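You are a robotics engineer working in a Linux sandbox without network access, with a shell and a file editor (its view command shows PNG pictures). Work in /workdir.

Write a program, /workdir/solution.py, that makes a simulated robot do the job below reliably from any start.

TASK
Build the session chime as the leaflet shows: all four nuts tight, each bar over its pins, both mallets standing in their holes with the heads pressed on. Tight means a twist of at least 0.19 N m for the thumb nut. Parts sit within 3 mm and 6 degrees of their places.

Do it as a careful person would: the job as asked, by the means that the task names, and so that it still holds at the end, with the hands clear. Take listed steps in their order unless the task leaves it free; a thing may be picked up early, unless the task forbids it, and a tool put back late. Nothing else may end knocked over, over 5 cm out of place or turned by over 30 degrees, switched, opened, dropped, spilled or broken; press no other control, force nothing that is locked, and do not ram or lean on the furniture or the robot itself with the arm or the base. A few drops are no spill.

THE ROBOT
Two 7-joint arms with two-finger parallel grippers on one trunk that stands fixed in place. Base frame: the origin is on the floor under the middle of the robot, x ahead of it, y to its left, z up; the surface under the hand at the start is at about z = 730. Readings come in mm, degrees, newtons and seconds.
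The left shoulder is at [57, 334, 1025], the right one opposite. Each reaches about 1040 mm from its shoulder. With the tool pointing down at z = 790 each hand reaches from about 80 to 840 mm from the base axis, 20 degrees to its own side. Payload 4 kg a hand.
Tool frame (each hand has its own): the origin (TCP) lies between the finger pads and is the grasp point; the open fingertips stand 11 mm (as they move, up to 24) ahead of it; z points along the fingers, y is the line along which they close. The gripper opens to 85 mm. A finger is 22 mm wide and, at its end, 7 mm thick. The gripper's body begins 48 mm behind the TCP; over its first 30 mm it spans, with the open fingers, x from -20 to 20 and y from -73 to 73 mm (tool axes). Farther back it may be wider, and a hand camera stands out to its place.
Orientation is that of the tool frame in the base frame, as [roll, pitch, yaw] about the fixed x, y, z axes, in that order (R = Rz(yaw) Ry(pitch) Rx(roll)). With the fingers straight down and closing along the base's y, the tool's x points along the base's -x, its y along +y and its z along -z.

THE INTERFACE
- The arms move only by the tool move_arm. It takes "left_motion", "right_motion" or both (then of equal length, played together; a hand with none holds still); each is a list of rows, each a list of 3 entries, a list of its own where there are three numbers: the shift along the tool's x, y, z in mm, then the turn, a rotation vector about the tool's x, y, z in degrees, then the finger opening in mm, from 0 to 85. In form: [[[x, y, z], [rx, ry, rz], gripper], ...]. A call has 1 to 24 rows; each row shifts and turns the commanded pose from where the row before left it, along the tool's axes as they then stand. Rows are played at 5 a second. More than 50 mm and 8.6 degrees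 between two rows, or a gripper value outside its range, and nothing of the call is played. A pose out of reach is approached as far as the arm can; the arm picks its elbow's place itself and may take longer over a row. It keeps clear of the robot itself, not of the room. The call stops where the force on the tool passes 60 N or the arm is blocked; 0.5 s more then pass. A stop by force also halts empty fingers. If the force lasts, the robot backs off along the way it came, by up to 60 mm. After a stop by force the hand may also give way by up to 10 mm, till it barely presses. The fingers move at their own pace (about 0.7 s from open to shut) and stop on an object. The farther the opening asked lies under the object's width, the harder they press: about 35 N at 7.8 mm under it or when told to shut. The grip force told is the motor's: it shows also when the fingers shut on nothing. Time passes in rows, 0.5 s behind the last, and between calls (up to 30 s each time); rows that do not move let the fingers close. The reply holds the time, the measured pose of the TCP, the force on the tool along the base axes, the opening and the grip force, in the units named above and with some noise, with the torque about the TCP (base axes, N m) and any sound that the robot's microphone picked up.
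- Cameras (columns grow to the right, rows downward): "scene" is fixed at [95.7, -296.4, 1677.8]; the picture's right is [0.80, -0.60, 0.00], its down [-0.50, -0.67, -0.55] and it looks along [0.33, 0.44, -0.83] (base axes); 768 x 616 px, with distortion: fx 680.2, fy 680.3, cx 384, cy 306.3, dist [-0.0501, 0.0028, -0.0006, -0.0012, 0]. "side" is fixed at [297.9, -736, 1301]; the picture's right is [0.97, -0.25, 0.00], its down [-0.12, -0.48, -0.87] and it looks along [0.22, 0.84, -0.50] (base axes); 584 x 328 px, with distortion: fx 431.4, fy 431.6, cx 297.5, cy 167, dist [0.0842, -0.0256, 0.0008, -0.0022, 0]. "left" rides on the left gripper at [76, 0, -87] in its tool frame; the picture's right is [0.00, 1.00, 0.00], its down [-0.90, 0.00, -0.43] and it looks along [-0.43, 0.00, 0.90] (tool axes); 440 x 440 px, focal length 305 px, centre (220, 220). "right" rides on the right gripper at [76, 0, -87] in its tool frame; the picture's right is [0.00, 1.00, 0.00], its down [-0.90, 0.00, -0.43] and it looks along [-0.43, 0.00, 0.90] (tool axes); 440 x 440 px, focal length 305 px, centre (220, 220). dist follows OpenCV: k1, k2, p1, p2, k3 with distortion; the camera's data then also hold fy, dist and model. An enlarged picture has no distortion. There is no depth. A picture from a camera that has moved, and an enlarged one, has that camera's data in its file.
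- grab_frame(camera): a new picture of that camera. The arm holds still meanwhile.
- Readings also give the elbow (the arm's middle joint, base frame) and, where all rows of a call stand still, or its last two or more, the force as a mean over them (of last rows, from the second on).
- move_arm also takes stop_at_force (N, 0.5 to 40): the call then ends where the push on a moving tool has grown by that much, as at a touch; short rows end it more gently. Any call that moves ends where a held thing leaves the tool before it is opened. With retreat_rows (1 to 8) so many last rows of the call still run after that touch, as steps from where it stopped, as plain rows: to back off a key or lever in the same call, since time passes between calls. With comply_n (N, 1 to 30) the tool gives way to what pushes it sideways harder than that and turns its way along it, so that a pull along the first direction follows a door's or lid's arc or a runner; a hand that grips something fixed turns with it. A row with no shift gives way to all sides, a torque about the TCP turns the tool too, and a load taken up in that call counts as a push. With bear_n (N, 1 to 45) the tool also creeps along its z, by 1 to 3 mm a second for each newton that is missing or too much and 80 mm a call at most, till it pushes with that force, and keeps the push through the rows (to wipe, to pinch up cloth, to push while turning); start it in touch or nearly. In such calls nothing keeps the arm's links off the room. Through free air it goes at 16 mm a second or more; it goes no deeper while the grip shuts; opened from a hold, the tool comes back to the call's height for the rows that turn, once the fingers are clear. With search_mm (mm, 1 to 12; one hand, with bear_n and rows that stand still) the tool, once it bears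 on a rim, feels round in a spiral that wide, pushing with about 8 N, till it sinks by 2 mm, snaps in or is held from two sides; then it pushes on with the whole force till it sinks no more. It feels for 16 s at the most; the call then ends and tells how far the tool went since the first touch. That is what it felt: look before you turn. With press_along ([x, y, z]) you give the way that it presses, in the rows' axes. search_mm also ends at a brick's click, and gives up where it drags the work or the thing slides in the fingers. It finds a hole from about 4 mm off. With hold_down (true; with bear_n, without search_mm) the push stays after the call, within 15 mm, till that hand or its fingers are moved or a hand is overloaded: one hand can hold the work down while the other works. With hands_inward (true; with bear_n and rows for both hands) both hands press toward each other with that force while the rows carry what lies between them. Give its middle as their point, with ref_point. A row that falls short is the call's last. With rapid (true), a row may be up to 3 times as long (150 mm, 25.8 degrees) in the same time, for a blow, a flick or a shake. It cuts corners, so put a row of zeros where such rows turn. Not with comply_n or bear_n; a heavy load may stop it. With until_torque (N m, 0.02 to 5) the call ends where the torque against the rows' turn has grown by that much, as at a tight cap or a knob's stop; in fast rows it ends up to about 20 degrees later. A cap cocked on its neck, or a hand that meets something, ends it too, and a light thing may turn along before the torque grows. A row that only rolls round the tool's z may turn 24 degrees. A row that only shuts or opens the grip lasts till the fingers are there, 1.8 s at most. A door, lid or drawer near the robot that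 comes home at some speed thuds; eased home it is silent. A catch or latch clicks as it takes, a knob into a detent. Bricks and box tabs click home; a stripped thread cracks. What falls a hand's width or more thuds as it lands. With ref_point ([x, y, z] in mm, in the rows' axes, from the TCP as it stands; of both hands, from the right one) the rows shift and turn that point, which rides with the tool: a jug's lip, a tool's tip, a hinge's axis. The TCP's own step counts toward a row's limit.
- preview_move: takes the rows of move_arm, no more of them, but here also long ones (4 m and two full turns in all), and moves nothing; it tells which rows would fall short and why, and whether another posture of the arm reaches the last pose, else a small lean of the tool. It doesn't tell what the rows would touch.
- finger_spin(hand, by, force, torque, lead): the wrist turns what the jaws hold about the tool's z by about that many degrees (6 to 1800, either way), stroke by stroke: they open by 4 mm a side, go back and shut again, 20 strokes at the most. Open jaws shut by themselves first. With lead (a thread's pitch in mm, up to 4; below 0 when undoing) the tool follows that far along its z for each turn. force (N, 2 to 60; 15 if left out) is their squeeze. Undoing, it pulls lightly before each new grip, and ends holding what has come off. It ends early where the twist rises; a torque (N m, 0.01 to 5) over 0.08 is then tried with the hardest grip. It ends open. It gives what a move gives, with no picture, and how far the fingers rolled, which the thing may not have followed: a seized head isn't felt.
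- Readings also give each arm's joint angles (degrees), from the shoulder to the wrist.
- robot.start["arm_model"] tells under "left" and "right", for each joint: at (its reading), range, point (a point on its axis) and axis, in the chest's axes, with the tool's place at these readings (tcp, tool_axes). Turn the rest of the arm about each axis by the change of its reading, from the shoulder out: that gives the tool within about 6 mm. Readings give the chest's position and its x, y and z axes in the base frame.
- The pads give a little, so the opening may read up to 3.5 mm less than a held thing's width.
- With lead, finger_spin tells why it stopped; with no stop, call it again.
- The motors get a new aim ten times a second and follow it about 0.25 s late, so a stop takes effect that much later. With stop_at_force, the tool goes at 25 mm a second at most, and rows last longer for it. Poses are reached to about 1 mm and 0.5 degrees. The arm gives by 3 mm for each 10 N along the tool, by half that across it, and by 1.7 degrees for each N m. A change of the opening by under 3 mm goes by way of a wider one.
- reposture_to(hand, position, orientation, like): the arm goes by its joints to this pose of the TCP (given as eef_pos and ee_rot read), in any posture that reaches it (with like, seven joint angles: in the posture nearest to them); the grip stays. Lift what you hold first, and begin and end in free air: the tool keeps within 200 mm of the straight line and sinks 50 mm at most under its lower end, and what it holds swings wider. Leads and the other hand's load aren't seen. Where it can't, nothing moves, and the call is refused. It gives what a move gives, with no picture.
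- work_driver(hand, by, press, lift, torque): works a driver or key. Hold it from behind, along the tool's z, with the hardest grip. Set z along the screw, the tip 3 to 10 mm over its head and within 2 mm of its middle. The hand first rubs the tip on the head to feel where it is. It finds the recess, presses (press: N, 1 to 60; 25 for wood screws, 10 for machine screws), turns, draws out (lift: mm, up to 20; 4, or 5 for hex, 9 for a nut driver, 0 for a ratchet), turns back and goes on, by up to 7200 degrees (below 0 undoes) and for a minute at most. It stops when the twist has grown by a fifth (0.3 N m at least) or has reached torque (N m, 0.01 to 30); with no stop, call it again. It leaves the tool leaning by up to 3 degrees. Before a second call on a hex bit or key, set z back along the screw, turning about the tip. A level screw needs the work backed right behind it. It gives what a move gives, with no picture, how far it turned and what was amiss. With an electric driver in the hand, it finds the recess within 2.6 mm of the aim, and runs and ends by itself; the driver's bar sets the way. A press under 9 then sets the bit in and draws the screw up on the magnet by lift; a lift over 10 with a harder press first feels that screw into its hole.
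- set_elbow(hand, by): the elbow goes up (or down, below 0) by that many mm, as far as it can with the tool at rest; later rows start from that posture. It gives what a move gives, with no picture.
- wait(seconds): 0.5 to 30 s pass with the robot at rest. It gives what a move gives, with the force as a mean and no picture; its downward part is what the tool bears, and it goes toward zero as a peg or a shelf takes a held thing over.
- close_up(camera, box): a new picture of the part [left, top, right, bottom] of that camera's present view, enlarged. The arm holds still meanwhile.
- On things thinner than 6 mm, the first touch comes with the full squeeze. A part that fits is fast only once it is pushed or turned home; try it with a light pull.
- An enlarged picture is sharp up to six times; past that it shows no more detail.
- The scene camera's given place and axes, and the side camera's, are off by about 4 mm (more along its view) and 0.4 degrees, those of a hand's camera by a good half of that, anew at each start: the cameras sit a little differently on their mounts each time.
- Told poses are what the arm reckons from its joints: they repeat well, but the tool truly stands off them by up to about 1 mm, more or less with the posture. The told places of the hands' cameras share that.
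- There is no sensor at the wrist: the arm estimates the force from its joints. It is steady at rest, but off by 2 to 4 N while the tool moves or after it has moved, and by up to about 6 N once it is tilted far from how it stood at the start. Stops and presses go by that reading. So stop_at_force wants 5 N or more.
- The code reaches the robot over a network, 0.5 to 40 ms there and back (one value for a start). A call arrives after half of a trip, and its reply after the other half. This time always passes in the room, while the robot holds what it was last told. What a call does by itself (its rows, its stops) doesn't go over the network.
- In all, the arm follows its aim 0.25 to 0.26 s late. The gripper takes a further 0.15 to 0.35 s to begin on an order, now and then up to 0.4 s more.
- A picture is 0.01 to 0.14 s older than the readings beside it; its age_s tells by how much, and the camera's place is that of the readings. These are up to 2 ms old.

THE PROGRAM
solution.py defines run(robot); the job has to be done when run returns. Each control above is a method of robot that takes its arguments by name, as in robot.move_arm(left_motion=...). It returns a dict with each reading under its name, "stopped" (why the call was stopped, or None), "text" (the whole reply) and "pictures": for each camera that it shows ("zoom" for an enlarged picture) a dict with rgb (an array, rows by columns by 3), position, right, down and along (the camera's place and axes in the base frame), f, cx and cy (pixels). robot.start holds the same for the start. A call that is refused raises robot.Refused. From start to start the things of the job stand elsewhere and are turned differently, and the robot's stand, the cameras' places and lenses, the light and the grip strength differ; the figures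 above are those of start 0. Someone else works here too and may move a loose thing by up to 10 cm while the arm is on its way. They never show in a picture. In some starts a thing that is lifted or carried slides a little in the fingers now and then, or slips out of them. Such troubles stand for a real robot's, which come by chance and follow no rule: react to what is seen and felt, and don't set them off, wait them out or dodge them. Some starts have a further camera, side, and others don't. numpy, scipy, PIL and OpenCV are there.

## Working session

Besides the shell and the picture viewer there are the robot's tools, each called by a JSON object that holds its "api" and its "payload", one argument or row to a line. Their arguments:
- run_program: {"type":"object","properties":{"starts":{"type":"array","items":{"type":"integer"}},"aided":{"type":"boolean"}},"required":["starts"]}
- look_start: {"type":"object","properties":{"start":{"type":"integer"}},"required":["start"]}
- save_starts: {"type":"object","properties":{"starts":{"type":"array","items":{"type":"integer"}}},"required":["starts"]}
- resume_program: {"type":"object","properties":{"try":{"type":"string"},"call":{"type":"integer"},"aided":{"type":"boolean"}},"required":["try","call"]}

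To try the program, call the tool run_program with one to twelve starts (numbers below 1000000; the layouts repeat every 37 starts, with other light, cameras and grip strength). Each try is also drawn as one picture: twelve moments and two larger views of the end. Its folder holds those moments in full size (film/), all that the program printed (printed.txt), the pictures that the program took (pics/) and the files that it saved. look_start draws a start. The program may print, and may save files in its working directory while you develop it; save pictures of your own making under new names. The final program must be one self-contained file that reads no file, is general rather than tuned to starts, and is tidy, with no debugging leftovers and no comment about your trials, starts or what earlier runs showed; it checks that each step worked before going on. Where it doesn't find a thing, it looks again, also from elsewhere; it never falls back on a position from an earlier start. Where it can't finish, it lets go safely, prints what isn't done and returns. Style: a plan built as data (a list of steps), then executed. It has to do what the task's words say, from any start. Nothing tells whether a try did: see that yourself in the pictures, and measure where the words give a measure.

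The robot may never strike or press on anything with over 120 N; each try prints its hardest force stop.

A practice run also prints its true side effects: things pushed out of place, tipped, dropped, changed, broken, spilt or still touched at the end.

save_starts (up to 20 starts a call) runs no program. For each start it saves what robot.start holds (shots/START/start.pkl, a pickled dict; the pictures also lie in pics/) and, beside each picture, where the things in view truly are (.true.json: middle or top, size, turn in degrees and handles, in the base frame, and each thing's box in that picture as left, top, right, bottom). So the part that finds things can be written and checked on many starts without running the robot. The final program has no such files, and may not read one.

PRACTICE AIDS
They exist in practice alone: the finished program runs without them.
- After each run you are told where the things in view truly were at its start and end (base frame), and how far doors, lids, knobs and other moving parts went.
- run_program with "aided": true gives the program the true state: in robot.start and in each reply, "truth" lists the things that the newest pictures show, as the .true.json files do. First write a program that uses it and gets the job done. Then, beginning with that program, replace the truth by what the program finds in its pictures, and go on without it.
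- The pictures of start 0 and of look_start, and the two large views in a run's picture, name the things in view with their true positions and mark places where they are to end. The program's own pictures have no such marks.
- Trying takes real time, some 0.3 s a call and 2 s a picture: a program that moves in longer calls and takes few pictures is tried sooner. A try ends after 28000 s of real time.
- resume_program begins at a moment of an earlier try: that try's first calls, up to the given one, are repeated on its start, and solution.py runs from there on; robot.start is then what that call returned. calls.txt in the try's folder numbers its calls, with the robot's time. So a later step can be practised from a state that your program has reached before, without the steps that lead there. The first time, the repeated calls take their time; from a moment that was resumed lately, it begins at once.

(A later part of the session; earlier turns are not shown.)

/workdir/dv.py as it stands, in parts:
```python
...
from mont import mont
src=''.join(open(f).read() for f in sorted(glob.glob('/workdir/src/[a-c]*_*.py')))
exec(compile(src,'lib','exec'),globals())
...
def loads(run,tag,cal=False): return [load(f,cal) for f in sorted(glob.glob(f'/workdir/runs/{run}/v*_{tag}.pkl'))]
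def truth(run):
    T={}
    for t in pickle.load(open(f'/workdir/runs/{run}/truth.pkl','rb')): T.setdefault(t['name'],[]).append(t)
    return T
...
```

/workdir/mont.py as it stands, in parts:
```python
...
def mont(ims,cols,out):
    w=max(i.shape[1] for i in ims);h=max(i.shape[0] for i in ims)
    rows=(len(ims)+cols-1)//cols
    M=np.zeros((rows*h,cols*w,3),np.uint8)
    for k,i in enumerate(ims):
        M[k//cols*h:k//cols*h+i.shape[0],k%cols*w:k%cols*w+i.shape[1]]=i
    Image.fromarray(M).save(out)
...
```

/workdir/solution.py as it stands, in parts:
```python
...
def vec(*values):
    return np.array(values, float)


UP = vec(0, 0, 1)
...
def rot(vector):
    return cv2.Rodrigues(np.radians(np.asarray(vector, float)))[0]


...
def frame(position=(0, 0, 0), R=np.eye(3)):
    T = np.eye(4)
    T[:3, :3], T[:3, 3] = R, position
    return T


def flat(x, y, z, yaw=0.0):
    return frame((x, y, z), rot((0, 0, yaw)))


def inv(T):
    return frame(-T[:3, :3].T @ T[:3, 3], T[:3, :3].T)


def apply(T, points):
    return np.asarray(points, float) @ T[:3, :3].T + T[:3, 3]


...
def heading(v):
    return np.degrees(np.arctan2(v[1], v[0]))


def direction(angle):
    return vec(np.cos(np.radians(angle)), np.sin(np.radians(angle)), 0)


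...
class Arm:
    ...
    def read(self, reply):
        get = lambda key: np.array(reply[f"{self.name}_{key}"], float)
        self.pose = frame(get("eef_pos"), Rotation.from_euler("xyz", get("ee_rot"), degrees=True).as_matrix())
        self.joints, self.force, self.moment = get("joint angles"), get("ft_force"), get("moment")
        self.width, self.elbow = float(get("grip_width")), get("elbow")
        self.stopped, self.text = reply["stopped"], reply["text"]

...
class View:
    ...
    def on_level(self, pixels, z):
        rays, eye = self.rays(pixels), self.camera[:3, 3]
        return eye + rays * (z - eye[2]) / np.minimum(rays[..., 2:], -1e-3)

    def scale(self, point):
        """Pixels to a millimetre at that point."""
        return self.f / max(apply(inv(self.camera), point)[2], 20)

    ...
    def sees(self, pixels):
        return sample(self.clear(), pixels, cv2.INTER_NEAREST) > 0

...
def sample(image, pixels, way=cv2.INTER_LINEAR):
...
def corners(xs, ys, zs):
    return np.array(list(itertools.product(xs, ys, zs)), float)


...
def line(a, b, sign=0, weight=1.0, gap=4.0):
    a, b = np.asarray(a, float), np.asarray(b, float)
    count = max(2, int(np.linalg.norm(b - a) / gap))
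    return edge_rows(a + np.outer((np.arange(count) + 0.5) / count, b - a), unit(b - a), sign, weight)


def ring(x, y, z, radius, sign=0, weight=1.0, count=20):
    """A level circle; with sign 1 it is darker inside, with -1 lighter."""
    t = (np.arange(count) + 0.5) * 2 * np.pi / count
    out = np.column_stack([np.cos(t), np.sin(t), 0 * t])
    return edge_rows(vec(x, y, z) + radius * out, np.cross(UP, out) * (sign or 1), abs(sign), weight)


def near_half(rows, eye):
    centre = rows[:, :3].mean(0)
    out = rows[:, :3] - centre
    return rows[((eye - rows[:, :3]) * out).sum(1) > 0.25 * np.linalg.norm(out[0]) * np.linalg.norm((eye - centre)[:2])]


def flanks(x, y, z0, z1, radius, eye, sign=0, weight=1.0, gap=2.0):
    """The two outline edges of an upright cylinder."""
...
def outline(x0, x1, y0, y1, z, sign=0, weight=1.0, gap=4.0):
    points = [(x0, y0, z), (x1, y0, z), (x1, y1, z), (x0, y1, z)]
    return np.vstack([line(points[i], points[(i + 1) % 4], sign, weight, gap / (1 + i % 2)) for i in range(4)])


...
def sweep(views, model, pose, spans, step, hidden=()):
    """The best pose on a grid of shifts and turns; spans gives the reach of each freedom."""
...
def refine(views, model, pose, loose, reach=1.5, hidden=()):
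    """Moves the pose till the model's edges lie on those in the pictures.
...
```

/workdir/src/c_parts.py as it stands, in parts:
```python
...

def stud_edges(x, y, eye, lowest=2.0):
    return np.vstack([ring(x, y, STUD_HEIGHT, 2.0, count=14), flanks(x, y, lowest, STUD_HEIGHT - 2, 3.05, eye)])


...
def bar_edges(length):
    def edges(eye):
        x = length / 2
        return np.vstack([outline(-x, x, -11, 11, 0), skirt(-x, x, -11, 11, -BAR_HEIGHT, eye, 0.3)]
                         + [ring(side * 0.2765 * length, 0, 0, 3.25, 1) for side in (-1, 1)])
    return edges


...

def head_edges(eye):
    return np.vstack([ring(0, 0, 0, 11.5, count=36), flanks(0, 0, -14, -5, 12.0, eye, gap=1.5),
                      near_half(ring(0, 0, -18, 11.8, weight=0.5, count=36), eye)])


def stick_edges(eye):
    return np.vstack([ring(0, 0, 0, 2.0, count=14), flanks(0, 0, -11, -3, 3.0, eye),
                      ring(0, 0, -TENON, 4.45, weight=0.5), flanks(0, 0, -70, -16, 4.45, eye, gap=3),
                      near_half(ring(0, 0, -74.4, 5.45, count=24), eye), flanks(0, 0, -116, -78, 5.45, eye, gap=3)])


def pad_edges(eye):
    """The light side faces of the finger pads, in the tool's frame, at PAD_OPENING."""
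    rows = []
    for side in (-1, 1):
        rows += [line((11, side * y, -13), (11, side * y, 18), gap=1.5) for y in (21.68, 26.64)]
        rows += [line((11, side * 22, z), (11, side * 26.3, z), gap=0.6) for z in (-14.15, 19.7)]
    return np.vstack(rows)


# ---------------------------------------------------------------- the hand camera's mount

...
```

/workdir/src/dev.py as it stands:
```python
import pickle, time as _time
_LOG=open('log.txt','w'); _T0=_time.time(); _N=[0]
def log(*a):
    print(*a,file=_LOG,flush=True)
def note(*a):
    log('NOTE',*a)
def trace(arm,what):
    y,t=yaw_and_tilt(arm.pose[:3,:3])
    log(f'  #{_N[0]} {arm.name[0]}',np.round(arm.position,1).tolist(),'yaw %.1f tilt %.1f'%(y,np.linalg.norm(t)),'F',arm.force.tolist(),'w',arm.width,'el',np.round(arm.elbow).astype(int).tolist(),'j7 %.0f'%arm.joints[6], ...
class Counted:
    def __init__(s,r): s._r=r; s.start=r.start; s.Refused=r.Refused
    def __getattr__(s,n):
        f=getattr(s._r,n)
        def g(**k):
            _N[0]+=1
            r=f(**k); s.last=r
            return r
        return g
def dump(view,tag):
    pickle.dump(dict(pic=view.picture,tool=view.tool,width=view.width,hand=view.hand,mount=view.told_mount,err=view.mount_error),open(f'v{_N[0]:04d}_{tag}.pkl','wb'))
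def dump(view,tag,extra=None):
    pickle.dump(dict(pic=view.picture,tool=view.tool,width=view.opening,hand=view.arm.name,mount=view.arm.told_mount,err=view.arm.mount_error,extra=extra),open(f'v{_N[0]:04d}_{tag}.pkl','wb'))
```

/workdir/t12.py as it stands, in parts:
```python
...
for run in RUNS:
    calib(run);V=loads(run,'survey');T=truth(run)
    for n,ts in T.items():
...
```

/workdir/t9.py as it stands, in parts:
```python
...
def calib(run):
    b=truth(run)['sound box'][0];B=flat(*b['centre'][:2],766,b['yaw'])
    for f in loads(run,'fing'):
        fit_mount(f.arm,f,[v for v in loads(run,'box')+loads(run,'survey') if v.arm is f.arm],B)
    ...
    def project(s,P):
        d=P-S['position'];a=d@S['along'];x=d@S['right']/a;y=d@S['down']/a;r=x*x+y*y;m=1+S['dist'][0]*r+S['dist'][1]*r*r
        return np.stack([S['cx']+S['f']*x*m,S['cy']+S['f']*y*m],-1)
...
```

```bash
cd /workdir
python3 - <<'E'
s=open('src/c_parts.py').read()
i=s.index('# ---------------------------------------------------------------- the hand camera')
mount=s[i:]
head='''

# ---------------------------------------------------------------- blocks
# Solids are arrays with one row for each block: its middle, half sizes and rotation.

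def block(xs, ys, zs):
    ends = np.array([xs, ys, zs], float)
    return np.r_[ends.mean(1), np.abs(ends[:, 1] - ends[:, 0]) / 2, np.eye(3).ravel()][None]


def posed(pose, blocks):
    turned = pose[:3, :3] @ blocks[:, 6:].reshape(-1, 3, 3)
    return np.hstack([apply(pose, blocks[:, :3]), blocks[:, 3:6], turned.reshape(-1, 9)])


def block_corners(blocks, margin=0.0):
    signs = corners((-1, 1), (-1, 1), (-1, 1))
    return blocks[:, None, :3] + np.einsum("nij,nkj->nki", blocks[:, 6:].reshape(-1, 3, 3),
                                           signs * (blocks[:, None, 3:6] + margin))


def gap(these, those, enough=40.0):
    """A lower bound of the distance between two solids, negative where they overlap."""
    spread = lambda b: np.einsum("nij,nj->ni", np.abs(b[:, 6:].reshape(-1, 3, 3)), b[:, 3:6])
    apart = np.abs(these[:, None, :3] - those[:, :3]) - spread(these)[:, None] - spread(those)
    i, k = np.nonzero(apart.max(-1) < enough)
    if not len(i):
        return enough
    a, b = these[i], those[k]
    A, B, offset = a[:, 6:].reshape(-1, 3, 3), b[:, 6:].reshape(-1, 3, 3), b[:, :3] - a[:, :3]
    across = np.abs(A.transpose(0, 2, 1) @ B)
    on_a = np.abs(np.einsum("nij,ni->nj", A, offset)) - a[:, 3:6] - np.einsum("nij,nj->ni", across, b[:, 3:6])
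    on_b = np.abs(np.einsum("nij,ni->nj", B, offset)) - b[:, 3:6] - np.einsum("nij,ni->nj", across, a[:, 3:6])
    return min(enough, np.hstack([on_a, on_b, apart[i, k]]).max(1).min())


def shaded(points, eye, blocks):
    """Which of the points a block hides from the eye."""
    R = blocks[:, 6:].reshape(-1, 3, 3)
    start = np.einsum("nij,pni->pnj", R, points[:, None] - blocks[:, :3])
    way = np.einsum("nij,pi->pnj", R, eye - points) + 1e-9
    a, b = (-blocks[:, 3:6] - start) / way, (blocks[:, 3:6] - start) / way
    return (np.maximum(np.minimum(a, b).max(-1), 0.004) < np.maximum(a, b).min(-1)).any(1)


# ---------------------------------------------------------------- the kit
# Each part's frame lies in the middle of its top face, x along its length.

TABLE, RACK_HEIGHT, STAND_HEIGHT, STICK_FOOT = 730.0, 14.0, 31.0, 6.0
BOX_HEIGHT, STUD_HEIGHT, HOLE_DEPTH = 36.0, 20.0, 24.0
STUDS = [(x, side * y) for side in (1, -1) for x, y in ((-164.3, 43.4), (127.2, 27.8))]
MALLET_HOLES = [(168.4, 30.0), (168.4, -30.0)]
RAIL_HEIGHT, RAIL_HOLE, FELT, PIN_PITCH, PIN_HEIGHT = 12.0, 146.0, 1.5, 36.0, 15.0
BAR_HEIGHT, BAR_HOLE = 6.0, 0.2765
NUT_HEIGHT, HEAD_HEIGHT, STICK_LENGTH, TENON = 15.0, 22.0, 147.0, 12.0
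LEAFLET_WIDTH, LEAFLET_HEIGHT, LEAFLET_LEAN = 420.6, 300.0, 30.0
PAD_OPENING = 40.0
'''
j=s.index('def stud_edges')
body=s[j:i]
body=body.replace('0.2765 * length','BAR_HOLE * length')
a=body.index('def head_edges');b=body.index('def stick_edges')
body=body[:a]+'''def head_edges(eye):
    return np.vstack([ring(0, 0, 0, 11.8, count=36), flanks(0, 0, -12, -6, 13.3, eye, weight=0.6, gap=1.5),
                      near_half(ring(0, 0, -15.3, 12.85, weight=0.6, count=36), eye)])


'''+body[b:]
a=body.index('def pad_edges')
body=body[:a]+'''def leaflet_edges(eye):
    """The leaflet's frame lies in the middle of its lower edge; it leans toward x."""
    side, top = vec(0, LEAFLET_WIDTH / 2, 0), rot((0, LEAFLET_LEAN, 0)) @ UP * 0.8 * LEAFLET_HEIGHT
    return np.vstack([line(-side, side), line(-side, top - side), line(side, top + side)])


'''+body[a:]
kinds='''class Kind:
    """A sort of part: its looks, its bulk and how it is gripped.

    Colours are lightness, redness and yellowness as seen against the table's. The pads centre
    on the waist, and the fingertips reach to the depth; both count down from the top.
    """

    def __init__(self, name, edges, size, colours, waist=0.0, depth=0.0, grip=None, upper=()):
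        self.name, self.edges, self.colours, self.waist, self.depth = name, edges, colours, waist, depth
        self.length, self.width, self.height = size
        self.grip = grip or self.width
        self.round = self.length == self.width
        x, y = self.length / 2, self.width / 2
        self.solid = np.vstack([block((-x, x), (-y, y), (-self.height, 0)), *upper])
        self.corners = block_corners(self.solid[:1])[0]


BAR_COLOURS = {"red": (-0.28, 0.81, 0.32), "orange": (-0.2, 0.51, 1.03), "yellow": (0.08, 0.04, 0.94),
               "green": (-0.46, -0.86, 0.06), "blue": (-0.26, -0.49, -1.07), "purple": (-0.09, 0.28, -0.66),
               "pink": (0.24, 0.39, -0.19)}
BARS = [Kind(f"{name} bar", bar_edges(150 - 7 * i), (150 - 7 * i, 22, BAR_HEIGHT), [colour], 3, 7)
        for i, (name, colour) in enumerate(BAR_COLOURS.items())]
BOX = Kind("box", box_edges, (372.4, 123.4, BOX_HEIGHT), [(-0.25, 0.06, -0.05)],
           upper=[block((x - 3, x + 3), (y - 3, y + 3), (0, STUD_HEIGHT)) for x, y in STUDS])
RAIL = Kind("rail", rail_edges, (320, 20, RAIL_HEIGHT), [(-0.76, -0.11, -0.21)], 6, 9.5,
            upper=[block((x - 2.5, x + 2.5), (-2.5, 2.5), (0, PIN_HEIGHT)) for x in PIN_PITCH * np.arange(-3, 4)])
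NUT = Kind("nut", nut_edges, (25, 25, NUT_HEIGHT), [(0.2, 0.07, 0.57), (0.65, -0.12, 0.0)], 5, 11)
STICK = Kind("stick", stick_edges, (11, 11, STICK_LENGTH), [(-1.1, -0.07, -0.15)], 26, 44, grip=8.7)
HEAD = Kind("head", head_edges, (26.6, 26.6, HEAD_HEIGHT), [(0.3, -0.1, -0.24)], 9, 18)
KIT = {RAIL: 2, NUT: 4, **dict.fromkeys(BARS, 1), STICK: 2, HEAD: 2}


'''
open('src/c_parts.py','w').write(head+'\n\n'+body+kinds+mount)
E
cat > src/d_find.py <<'E'


# ---------------------------------------------------------------- finding things

WORK_AREA = (180, 1100, -620, 700)
CELL = 2.0
OPPONENT = np.array([[1 / 3, 1 / 3, 1 / 3], [1, -1, 0], [0.5, 0.5, -1]], np.float32)
PAPER = (0.2, -0.1, -0.22)


def table_tone(view):
    points = corners(np.arange(220, 950, 8), np.arange(-520, 520, 8), (TABLE,))
    pixels = view.project(points)
    tones = sample(view.tone, pixels)[view.sees(pixels)]
    return np.median(tones if len(tones) > 50 else view.tone.reshape(-1, 3), axis=0)


class Chart:
    """A top view of one level, fused from several pictures."""

    def __init__(self, views, area, level):
        x, y = np.meshgrid(np.arange(*area[:2], CELL), np.arange(*area[2:], CELL))
        self.points, self.origin = np.dstack([x, y, 0 * x + level]), vec(area[0], area[2])
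        layers = []
        for view in views:
            pixels = view.project(self.points)
            colour = (sample(view.tone, pixels) - table_tone(view)) @ OPPONENT.T
            layers.append(np.where(view.sees(pixels)[..., None], colour, np.inf))
        layers = np.sort(layers, axis=0)
        count = np.isfinite(layers).sum(0)
        middle = [np.take_along_axis(layers, np.maximum(count - k, 0)[None] // 2, 0)[0] for k in (0, 1)]
        self.seen = count[..., 0] > 0
        self.colour = np.where(count > 0, (middle[0] + middle[1]) / 2, 0)

    def likeness(self, colours):
        weights = vec(0.2, 1, 1)
        size = lambda colour: np.linalg.norm(colour * weights, axis=-1)
        like = [1 - size(self.colour - np.array(colour)) / size(np.array(colour)) for colour in colours]
        return np.clip(np.max(like, axis=0), 0, 1).astype(np.float32)

    def cover(self, mask, points, margin=0.0):
        """Marks the cells within the margin of the points' outline."""
        hull = cv2.convexHull(np.round((points[:, :2] - self.origin) / CELL).astype(np.int32))
        cv2.fillConvexPoly(mask, hull, 1)
        cv2.polylines(mask, [hull], True, 1, max(1, int(2 * margin / CELL)))

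    def best_places(self, like, pattern, reach, yaws, count, apart):
        """Where the pattern, a function of x and y, answers best: pairs of answer and pose."""
        steps = np.arange(-(reach // CELL), reach // CELL + 1) * CELL
        x, y = np.meshgrid(steps, steps)
        best, turn = np.full(like.shape, -1.0, np.float32), np.zeros(like.shape)
        for yaw in yaws:
            c, s, _ = direction(yaw)
            inside, outside = pattern(c * x + s * y, c * y - s * x)
            kernel = (inside / inside.sum() - outside / outside.sum()).astype(np.float32)
            answer = cv2.filter2D(like, -1, kernel, borderType=cv2.BORDER_CONSTANT)
            turn[answer > best] = yaw
            best = np.maximum(best, answer)
        places = []
        while len(places) < count and best.max() > 0.08:
            cell = np.unravel_index(best.argmax(), best.shape)
            places.append((float(best[cell]), flat(*self.points[cell], turn[cell])))
            best[np.linalg.norm(self.points - self.points[cell], axis=-1) < apart] = 0
        return places

    def proposals(self, kind, count):
        length, width = {RAIL: (248, 10), STICK: (10, 10), NUT: (24, 24)}.get(kind, (kind.length, kind.width))
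        rim = 14 if kind is BOX else 7

        def pattern(x, y):
            out = np.hypot(x, y) - width / 2 if kind.round else np.maximum(abs(x) - length / 2, abs(y) - width / 2)
            return out < 0, (out > 1) & (out < 1 + rim)

        step = {BOX: 4, RAIL: 2}.get(kind, 7.5)
        return self.best_places(self.likeness(kind.colours), pattern, np.hypot(length, width) / 2 + rim + 2,
                                [0] if kind.round else np.arange(0, 180, step), count, max(width, 24))


def views_of(views, point, count=4):
    """The pictures that show the point largest."""
    showing = [view for view in views if view.sees(view.project(point[None]))[0]]
    return sorted(showing, key=lambda view: -view.scale(point))[:count]


def match(views, kind, pose, reach, step=1.0, hidden=()):
    """Fits a part that rests at a known height, within reach of a guess."""
    turn = 0 if kind.round else min(np.degrees(2 * reach / kind.length), 15)
    pose = sweep(views, kind.edges, pose, (reach, reach, 0, 0, 0, turn), step, hidden)
    return refine(views, kind.edges, pose, (3, 3, 0.6, 0, 0, turn / 2), 1.5 * step, hidden)


def resting_heights(kind):
    """The heights at which the top of such a part may be found."""
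    raised = [STICK_FOOT] if kind is STICK else [0, RACK_HEIGHT] if kind in BARS else [0]
    return [TABLE + kind.height + height for height in raised]


def sightings(views, chart, kind, count):
    """The likeliest places of such parts: pairs of merit and pose, the best first."""
    found = []
    for answer, place in chart.proposals(kind, count):
        near = views_of(views, place[:3, 3])
        fits = [match(near, kind, flat(*place[:2, 3], top, heading(place[:, 0])), 6, 1.5)
                for top in resting_heights(kind)]
        pose, share = max(fits, key=lambda fit: fit[1])
        found.append((np.sqrt(answer) * share, pose))
    return sorted(found, key=lambda sighting: -sighting[0])


def find_leaflet(views, chart):
    half = LEAFLET_WIDTH / 2

    def pattern(x, y):
        inside = (x > 0) & (x < 70) & (abs(y) < half)
        return inside, (x > -30) & (x < 70) & (abs(y) < half + 40) & ~inside

    fits = []
    for _, place in chart.best_places(chart.likeness([PAPER]), pattern, half + 44, range(-12, 13, 3), 3, 80):
        pose = sweep(views, leaflet_edges, flat(*place[:2, 3], TABLE + 4, heading(place[:, 0])), (15, 25, 0, 0, 0, 3), 2.5)
        fits.append(refine(views, leaflet_edges, pose, (5, 5, 1, 0, 0, 2), 4))
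    pose, share = max(fits, key=lambda fit: fit[1], default=(None, 0))
    if share < 0.5:
        return np.empty((0, 15))
    board = block((0, 5), (-half, half), (0, LEAFLET_HEIGHT))
    foot = block((0, 200), (-half, half), (-4, 6))
    return np.vstack([posed(pose @ frame(R=rot((0, LEAFLET_LEAN, 0))), board), posed(pose, foot)])


def find_clutter(views, chart, known):
    """Blocks round whatever is neither table nor known, and the points of bare table."""
    light, red, yellow = np.moveaxis(cv2.GaussianBlur(chart.colour, (0, 0), 1.0), -1, 0)
    tint = np.hypot(1.5 * red, yellow - 0.12 * np.minimum(light, 0.2))
    odd = ((tint > 0.17) | (light < -0.95)) & chart.seen
    explained = np.zeros(odd.shape, np.uint8)
    for points in block_corners(known):
        tall = points[:, 2].max() > TABLE + 200
        seen = [view.on_level(view.project(points), chart.points[0, 0, 2]) for view in views] if tall else []
        for outline_points in [points] + [np.clip(shadow, -3000, 3000) for shadow in seen]:
            chart.cover(explained, outline_points, 14)
    clutter = ndimage.binary_opening(odd & (explained == 0) & (chart.points[..., 0] > 290), np.ones((7, 7)))
    labels, count = ndimage.label(clutter)
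    large = np.bincount(labels.ravel()) * CELL ** 2 > 110 ** 2
    blocks, tile = [np.empty((0, 15))], 16
    for i, k in itertools.product(range(0, odd.shape[0], tile), range(0, odd.shape[1], tile)):
        here = labels[i:i + tile, k:k + tile]
        if here.any():
            points = chart.points[i:i + tile, k:k + tile][here > 0]
            low, high = points.min(0) - 4, points.max(0) + 4
            blocks.append(block((low[0], high[0]), (low[1], high[1]), (TABLE, TABLE + (330 if large[here.max()] else 105))))
    free = chart.seen & ~ndimage.binary_opening(odd & (explained == 0), np.ones((5, 5)))
    return np.vstack(blocks), chart.points[ndimage.distance_transform_edt(np.pad(free, 1))[1:-1, 1:-1] * CELL > 45]
E
sed -i 's#src/\[a-c\]\*_\*.py#src/[a-e]_*.py#' dv.py
cat > t14.py <<'E'
from t9 import *
import time
RUNS=['009_start%d'%s for s in(1,4,5,7,8,11,17,18)]
NAME={'rail':'pin rail','nut':'thumb nut','stick':'mallet stick','box':'sound box'}
ims=[]
for run in RUNS:
    V=loads(run,'survey');T=truth(run);t0=time.time()
    C=Chart(V,WORK_AREA,745);C2=Chart(V,WORK_AREA,785);known=[find_leaflet(V,C)];out=[]
    for kind,n in {BOX:1,**KIT}.items():
        S=sightings(V,C2 if kind is STICK else C,kind,n+(4 if kind.round else 1))
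        tt=T.get(NAME.get(kind.name,kind.name),[])
        err=[min([np.linalg.norm(p[:2,3]-t['centre'][:2]) for t in tt] or [0]) for m,p in S[:n]]
        out.append(f"{kind.name[:3]} {S[n-1][0]:.2f}/{S[n][0] if len(S)>n else 0:.2f}"+(f" E{max(err):.0f}" if max(err)>3 else ''))
        known+=[posed(p,kind.solid) for m,p in S[:n]]
    known=np.vstack(known);cl,bare=find_clutter(V,C,known)
    print(run,'%.0fs'%(time.time()-t0),len(cl),'; '.join(out))
    im=np.clip(np.exp(C.colour@np.linalg.inv(OPPONENT).T)*np.array([160,140,110])-14,0,255).astype('u1').copy()
    for B,c in((known,(0,255,255)),(cl,(255,0,0))):
        for b,p in zip(B,block_corners(B)): cv2.polylines(im,[cv2.convexHull(((p[:,:2]-C.origin)/CELL).astype('i4'))],True,c if b[5]<100 or c[0]==0 else (255,0,255))
    q=((bare[:,:2]-C.origin)/CELL).astype(int);q=q[(q%5==0).all(1)];im[q[:,1],q[:,0]]=(0,255,0)
    ims.append(np.ascontiguousarray(im.transpose(1,0,2)[::-1,::-1]))
mont(ims,3,'v/a.png')
E
python3 t14.py
```

```text
009_start1 13s 144 box 0.33/0.10; rai 0.18/0.17 E485; nut 0.38/0.35 E4; red 0.58/0.37 E3; ora 0.60/0.34; yel 0.55/0.35 E3; gre 0.63/0.37; blu 0.54/0.30 E4; pur 0.62/0.36; pin 0.78/0.30; sti 0.20/0.18 E840; hea 0.37/0.34
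009_start4 13s 192 box 0.15/0.06 E22; rai 0.25/0.24 E524; nut 0.46/0.24 E4; red 0.69/0.38; ora 0.69/0.36; yel 0.74/0.34; gre 0.75/0.34; blu 0.73/0.39; pur 0.74/0.34; pin 0.49/0.22; sti 0.20/0.20 E494; hea 0.38/0.23
009_start5 13s 179 box 0.22/0.06; rai 0.19/0.18 E483; nut 0.57/0.33; red 0.76/0.40; ora 0.57/0.33; yel 0.66/0.39; gre 0.64/0.33; blu 0.77/0.36; pur 0.79/0.36; pin 0.70/0.36; sti 0.27/0.19 E192; hea 0.41/0.15
009_start7 14s 181 box 0.16/0.03; rai 0.14/0.13 E566; nut 0.42/0.28 E4; red 0.66/0.36; ora 0.64/0.35; yel 0.70/0.36; gre 0.70/0.34; blu 0.69/0.36; pur 0.68/0.33; pin 0.51/0.23; sti 0.51/0.19; hea 0.25/0.21
009_start8 13s 149 box 0.32/0.08; rai 0.21/0.21 E456; nut 0.50/0.31; red 0.48/0.22; ora 0.58/0.31; yel 0.51/0.27; gre 0.56/0.29; blu 0.44/0.21; pur 0.54/0.26; pin 0.68/0.31; sti 0.25/0.21 E481; hea 0.50/0.29
009_start11 13s 192 box 0.09/0.03 E41; rai 0.17/0.16 E597; nut 0.70/0.29; red 0.64/0.32; ora 0.65/0.31; yel 0.67/0.35; gre 0.69/0.34; blu 0.69/0.33; pur 0.70/0.37; pin 0.70/0.26; sti 0.26/0.19 E281; hea 0.39/0.19
009_start17 13s 176 box 0.39/0.09; rai 0.27/0.25 E500; nut 0.59/0.27 E3; red 0.67/0.41; ora 0.67/0.35; yel 0.76/0.40; gre 0.70/0.37; blu 0.74/0.37; pur 0.73/0.36; pin 0.76/0.35; sti 0.22/0.20 E361; hea 0.34/0.30
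009_start18 13s 173 box 0.06/0.04 E18; rai 0.18/0.17 E463; nut 0.62/0.27; red 0.60/0.33; ora 0.58/0.34 E4; yel 0.64/0.35 E3; gre 0.62/0.32 E4; blu 0.57/0.28 E3; pur 0.62/0.29 E3; pin 0.64/0.33 E3; sti 0.17/0.16 E247; hea 0.43/0.13
```

```bash
cd /workdir && python3 - <<'E'
s=open('t14.py').read()
s=s.replace("V=loads(run,'survey');T","calib(run);V=loads(run,'survey');T")
s=s.replace("        known+=","        if run in RUNS[::3] and kind in(BOX,RAIL,STICK,HEAD): print(kind.name,[(round(m,2),p[:2,3].round().tolist()) for m,p in S])\n        known+=")
open('t14.py','w').write(s)
E
python3 t14.py | sed 's/np.float64//g'
```

```text
box [((0.49), [471.0, 42.0]), ((0.15), [460.0, 153.0])]
rail [((0.5), [618.0, 105.0]), ((0.2), [988.0, 470.0]), ((0.2), [988.0, 445.0])]
stick [((0.21), [878.0, -484.0]), ((0.18), [520.0, -595.0]), ((0.18), [523.0, -537.0]), ((0.17), [719.0, 14.0]), ((0.15), [716.0, 76.0]), ((0.14), [717.0, 45.0])]
head [((0.55), [455.0, -263.0]), ((0.54), [637.0, -271.0]), ((0.33), [672.0, -573.0]), ((0.2), [771.0, -150.0]), ((0.17), [1026.0, -609.0]), ((0.15), [570.0, -612.0])]
009_start1 14s 147 box 0.49/0.15; rai 0.20/0.20 E451; nut 0.55/0.34; red 0.74/0.44; ora 0.72/0.38; yel 0.74/0.37; gre 0.77/0.39; blu 0.77/0.34; pur 0.82/0.41; pin 0.79/0.35; sti 0.18/0.18 E444; hea 0.54/0.33
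009_start4 13s 186 box 0.16/0.06 E21; rai 0.25/0.23 E521; nut 0.64/0.29; red 0.77/0.42; ora 0.71/0.38; yel 0.82/0.41; gre 0.76/0.36; blu 0.79/0.40; pur 0.80/0.35; pin 0.75/0.28; sti 0.27/0.23 E314; hea 0.52/0.21
009_start5 13s 175 box 0.24/0.06; rai 0.19/0.18 E460; nut 0.64/0.34; red 0.76/0.38; ora 0.67/0.35; yel 0.77/0.42; gre 0.73/0.35; blu 0.78/0.39; pur 0.80/0.36; pin 0.81/0.36; sti 0.48/0.18; hea 0.51/0.17
box [((0.21), [537.0, -35.0]), ((0.09), [537.0, 75.0])]
rail [((0.11), [826.0, 582.0]), ((0.1), [793.0, 582.0]), ((0.09), [765.0, 582.0])]
stick [((0.54), [679.0, -283.0]), ((0.53), [630.0, -288.0]), ((0.18), [704.0, -29.0]), ((0.17), [877.0, -602.0]), ((0.15), [547.0, -624.0]), ((0.15), [706.0, -73.0])]
head [((0.56), [521.0, -375.0]), ((0.49), [430.0, -201.0]), ((0.22), [775.0, -279.0]), ((0.16), [775.0, -89.0]), ((0.14), [783.0, -615.0]), ((0.13), [196.0, 475.0])]
009_start7 13s 183 box 0.21/0.09; rai 0.10/0.09 E569; nut 0.77/0.31; red 0.73/0.40; ora 0.69/0.34; yel 0.79/0.42; gre 0.71/0.34; blu 0.78/0.35; pur 0.79/0.35; pin 0.68/0.29; sti 0.53/0.18; hea 0.49/0.22
009_start8 13s 153 box 0.37/0.09; rai 0.21/0.21 E456; nut 0.58/0.31; red 0.60/0.34; ora 0.68/0.35; yel 0.69/0.34; gre 0.70/0.33; blu 0.69/0.33; pur 0.74/0.35; pin 0.80/0.31; sti 0.17/0.16 E408; hea 0.54/0.37
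009_start11 13s 201 box 0.08/0.03 E40; rai 0.15/0.12 E618; nut 0.75/0.31; red 0.66/0.35; ora 0.67/0.31; yel 0.76/0.41; gre 0.70/0.34; blu 0.71/0.36; pur 0.76/0.34; pin 0.75/0.33; sti 0.17/0.17 E291; hea 0.45/0.19
box [((0.47), [506.0, 30.0]), ((0.09), [516.0, -94.0])]
rail [((0.27), [1038.0, 368.0]), ((0.26), [1038.0, 344.0]), ((0.26), [1038.0, 314.0])]
stick [((0.24), [623.0, -542.0]), ((0.2), [934.0, -542.0]), ((0.17), [844.0, -611.0]), ((0.13), [258.0, 67.0]), ((0.13), [569.0, -588.0]), ((0.13), [1001.0, -536.0])]
head [((0.59), [441.0, -347.0]), ((0.55), [506.0, -367.0]), ((0.16), [834.0, -200.0]), ((0.15), [830.0, -602.0]), ((0.13), [618.0, -600.0]), ((0.0), [1034.0, -614.0])]
009_start17 13s 176 box 0.47/0.09; rai 0.26/0.26 E456; nut 0.80/0.25; red 0.68/0.40; ora 0.67/0.35; yel 0.75/0.38; gre 0.70/0.37; blu 0.74/0.37; pur 0.74/0.36; pin 0.76/0.32; sti 0.20/0.17 E383; hea 0.55/0.16
009_start18 13s 162 box 0.08/0.03 E10; rai 0.11/0.09 E605; nut 0.73/0.30; red 0.77/0.44; ora 0.77/0.42; yel 0.77/0.39; gre 0.77/0.37; blu 0.77/0.35; pur 0.81/0.35; pin 0.85/0.39; sti 0.22/0.21 E362; hea 0.44/0.17
```

```bash
cd /workdir && python3 - <<'E'
s=open('src/d_find.py').read()
a=s.index('    def likeness');b=s.index('    def cover')
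s=s[:a]+'''    def likeness(self, colours):
        """1 at the given colours, falling to 0 at the table's. Lightness counts only for black."""
        weights = vec(1 if colours[0][0] < -0.6 else 0.12, 1, 1)
        size = lambda colour: np.linalg.norm(colour * weights, axis=-1)
        smooth = cv2.GaussianBlur(self.colour, (0, 0), 0.7 if size(vec(*colours[0])) > 0.15 else 2.5)
        like = [1 - size(smooth - vec(*colour)) / size(vec(*colour)) for colour in colours]
        return np.clip(np.max(like, axis=0), 0, 1).astype(np.float32)

'''+s[b:]
a=s.index('    def best_places');b=s.index('def views_of')
s=s[:a]+'''    def patches(self, colours, length, width, yaws, sides, count):
        """Where an oblong of those colours stands out against its sides: pairs of contrast and pose."""
        like, reach = self.likeness(colours), np.hypot(length, width) // (2 * CELL) + 1
        x, y = np.meshgrid(*[np.arange(-reach, reach + 1) * CELL] * 2)
        best, turn = np.zeros(like.shape, np.float32), np.zeros(like.shape)
        for yaw in yaws:
            c, s, _ = direction(yaw)
            inside = np.float32((abs(c * x + s * y) < length / 2) & (abs(c * y - s * x) < width / 2))
            mean = cv2.filter2D(like, -1, inside / inside.sum(), borderType=cv2.BORDER_CONSTANT)
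            beside = [ndimage.shift(mean, np.round(-(1.25 * width / CELL) * direction(yaw + side)[1::-1]), order=0)
                      for side in sides]
            contrast = mean - 0.8 * np.max(beside, axis=0)
            turn[contrast > best] = yaw
            best = np.maximum(best, contrast)
        places = []
        while len(places) < count and best.max() > 0.04:
            cell = np.unravel_index(best.argmax(), best.shape)
            places.append((float(best[cell]), flat(*self.points[cell], turn[cell])))
            offset = np.abs(apply(inv(places[-1][1]), self.points))
            best[(offset[..., 0] < max(0.6 * length, 20)) & (offset[..., 1] < max(0.6 * width, 20))] = 0
        return places

    def proposals(self, kind, count):
        if kind.round:
            return self.patches(kind.colours, 0.8 * kind.width, 0.8 * kind.width, [0], range(0, 360, 45), count)
        length, width, step = {RAIL: (248, 9, 2), BOX: (372, 123, 5)}.get(kind, (kind.length, kind.width, 7.5))
        return self.patches(kind.colours, length, width, np.arange(0, 180, step), (-90, 90), count)


'''+s[b:]
s=s.replace('''    def pattern(x, y):
        inside = (x > 0) & (x < 70) & (abs(y) < half)
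        return inside, (x > -30) & (x < 70) & (abs(y) < half + 40) & ~inside

    fits = []
    for _, place in chart.best_places(chart.likeness([PAPER]), pattern, half + 44, range(-12, 13, 3), 3, 80):
        pose = sweep(views, leaflet_edges, flat(*place[:2, 3], TABLE + 4, heading(place[:, 0])), (15, 25, 0, 0, 0, 3), 2.5)
''','''    fits = []
    for _, place in chart.patches([PAPER], LEAFLET_WIDTH, 40, range(81, 100, 3), [90], 3):
        guess = flat(*apply(place, (0, 20, 0))[:2], TABLE + 4, heading(place[:, 0]) - 90)
        pose = sweep(views, leaflet_edges, guess, (25, 35, 0, 0, 0, 3), 3)
''').replace("    half = LEAFLET_WIDTH / 2\n\n    fits","    half, fits = LEAFLET_WIDTH / 2, []\n    XX").replace("    XX = []\n","")
s=s.replace('''        fits = [match(near, kind, flat(*place[:2, 3], top, heading(place[:, 0])), 6, 1.5)
                for top in resting_heights(kind)]''','''        reach, step = {BOX: (40, 4), RAIL: (12, 2)}.get(kind, (6, 1.5))
        fits = [match(near, kind, flat(*place[:2, 3], top, heading(place[:, 0])), reach, step)
                for top in resting_heights(kind)]''')
open('src/d_find.py','w').write(s)
E
sed -i 's/WORK_AREA,785/WORK_AREA,765/; s/C2 if kind is STICK/C2 if kind in (STICK,BOX)/; s/if run in RUNS\[::3\] and/if 0 and/' t14.py; python3 t14.py | sed 's/np.float64//g'
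```

```text
009_start1 16s 134 box 0.60/0.06; rai 0.60/0.18; nut 0.59/0.39; red 0.78/0.27; ora 0.75/0.49; yel 0.80/0.47; gre 0.79/0.23; blu 0.79/0.23; pur 0.86/0.28; pin 0.81/0.17; sti 0.57/0.19; hea 0.53/0.33
009_start4 15s 168 box 0.59/0.05; rai 0.58/0.12; nut 0.69/0.25; red 0.81/0.20; ora 0.78/0.54; yel 0.89/0.49; gre 0.80/0.18; blu 0.82/0.25; pur 0.84/0.24; pin 0.78/0.21; sti 0.59/0.26; hea 0.52/0.35
009_start5 14s 168 box 0.32/0.10; rai 0.22/0.15 E492; nut 0.73/0.28; red 0.81/0.39; ora 0.71/0.54; yel 0.83/0.46; gre 0.76/0.21; blu 0.83/0.20; pur 0.85/0.21; pin 0.86/0.24; sti 0.62/0.17; hea 0.47/0.18
009_start7 13s 190 box 0.27/0.11; rai 0.21/0.17 E519; nut 0.81/0.28; red 0.76/0.38; ora 0.72/0.54; yel 0.86/0.45; gre 0.73/0.19; blu 0.80/0.20; pur 0.83/0.23; pin 0.72/0.13; sti 0.63/0.25; hea 0.50/0.15
009_start8 12s 141 box 0.57/0.05; rai 0.53/0.22; nut 0.36/0.35 E517; red 0.67/0.18; ora 0.75/0.46; yel 0.77/0.47; gre 0.75/0.20; blu 0.75/0.21; pur 0.80/0.28; pin 0.85/0.22; sti 0.48/0.17; hea 0.55/0.37
009_start11 12s 195 box 0.14/0.07 E61; rai 0.15/0.13 E512; nut 0.77/0.32; red 0.71/0.19; ora 0.72/0.51; yel 0.82/0.47; gre 0.74/0.21; blu 0.76/0.22; pur 0.82/0.21; pin 0.79/0.20; sti 0.61/0.28; hea 0.43/0.18
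009_start17 13s 157 box 0.58/0.04; rai 0.52/0.22; nut 0.85/0.23; red 0.75/0.20; ora 0.72/0.48; yel 0.84/0.45; gre 0.74/0.22; blu 0.79/0.23; pur 0.80/0.24; pin 0.83/0.16; sti 0.60/0.18; hea 0.56/0.43
009_start18 12s 168 box 0.27/0.07; rai 0.22/0.19 E468; nut 0.80/0.32; red 0.81/0.17; ora 0.83/0.53; yel 0.82/0.51; gre 0.81/0.23; blu 0.81/0.24; pur 0.85/0.21; pin 0.92/0.21; sti 0.59/0.16; hea 0.44/0.16
```

```bash
cd /workdir && cat > t15.py <<'E'
from t9 import *
ims=[]
for run in ('009_start7','009_start11'):
    calib(run);V=loads(run,'survey');C=Chart(V,WORK_AREA,745)
    for k in (RAIL,BOX,NUT):
        im=cv2.cvtColor((C.likeness(k.colours)*255).astype('u1'),cv2.COLOR_GRAY2RGB)
        for a,p in C.proposals(k,3):
            cv2.polylines(im,[cv2.convexHull(((apply(p,k.corners)[:,:2]-C.origin)/CELL).astype('i4'))],True,(255,0,0));print(k.name,round(a,2),p[:2,3],end='; ')
        ims.append(np.ascontiguousarray(im.transpose(1,0,2)[::-1,::-1]))
    print(truth(run)['pin rail'][0]['centre'],truth(run)['pin rail'][1]['centre'])
mont(ims,3,'v/a.png')
E
python3 t15.py
```

```text
rail 0.53 [190. 224.]; rail 0.47 [672.  34.]; rail 0.47 [190. 374.]; box 0.48 [536. -42.]; box 0.24 [540. 182.]; box 0.2 [614. 108.]; nut 0.85 [ 542. -278.]; nut 0.85 [ 316. -170.]; nut 0.8 [ 622. -392.]; [673.0, 34.0, 743.0] [721.0, -62.0, 743.0]
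rail 0.51 [190. 260.]; rail 0.49 [190.  84.]; rail 0.43 [844. 628.]; box 0.25 [462. -10.]; box 0.13 [650. -52.]; box 0.12 [ 354. -104.]; nut 0.77 [ 600. -374.]; nut 0.76 [ 624. -322.]; nut 0.73 [ 470. -318.]; [657.0, 41.0, 743.0] [718.0, 37.0, 743.0]
```

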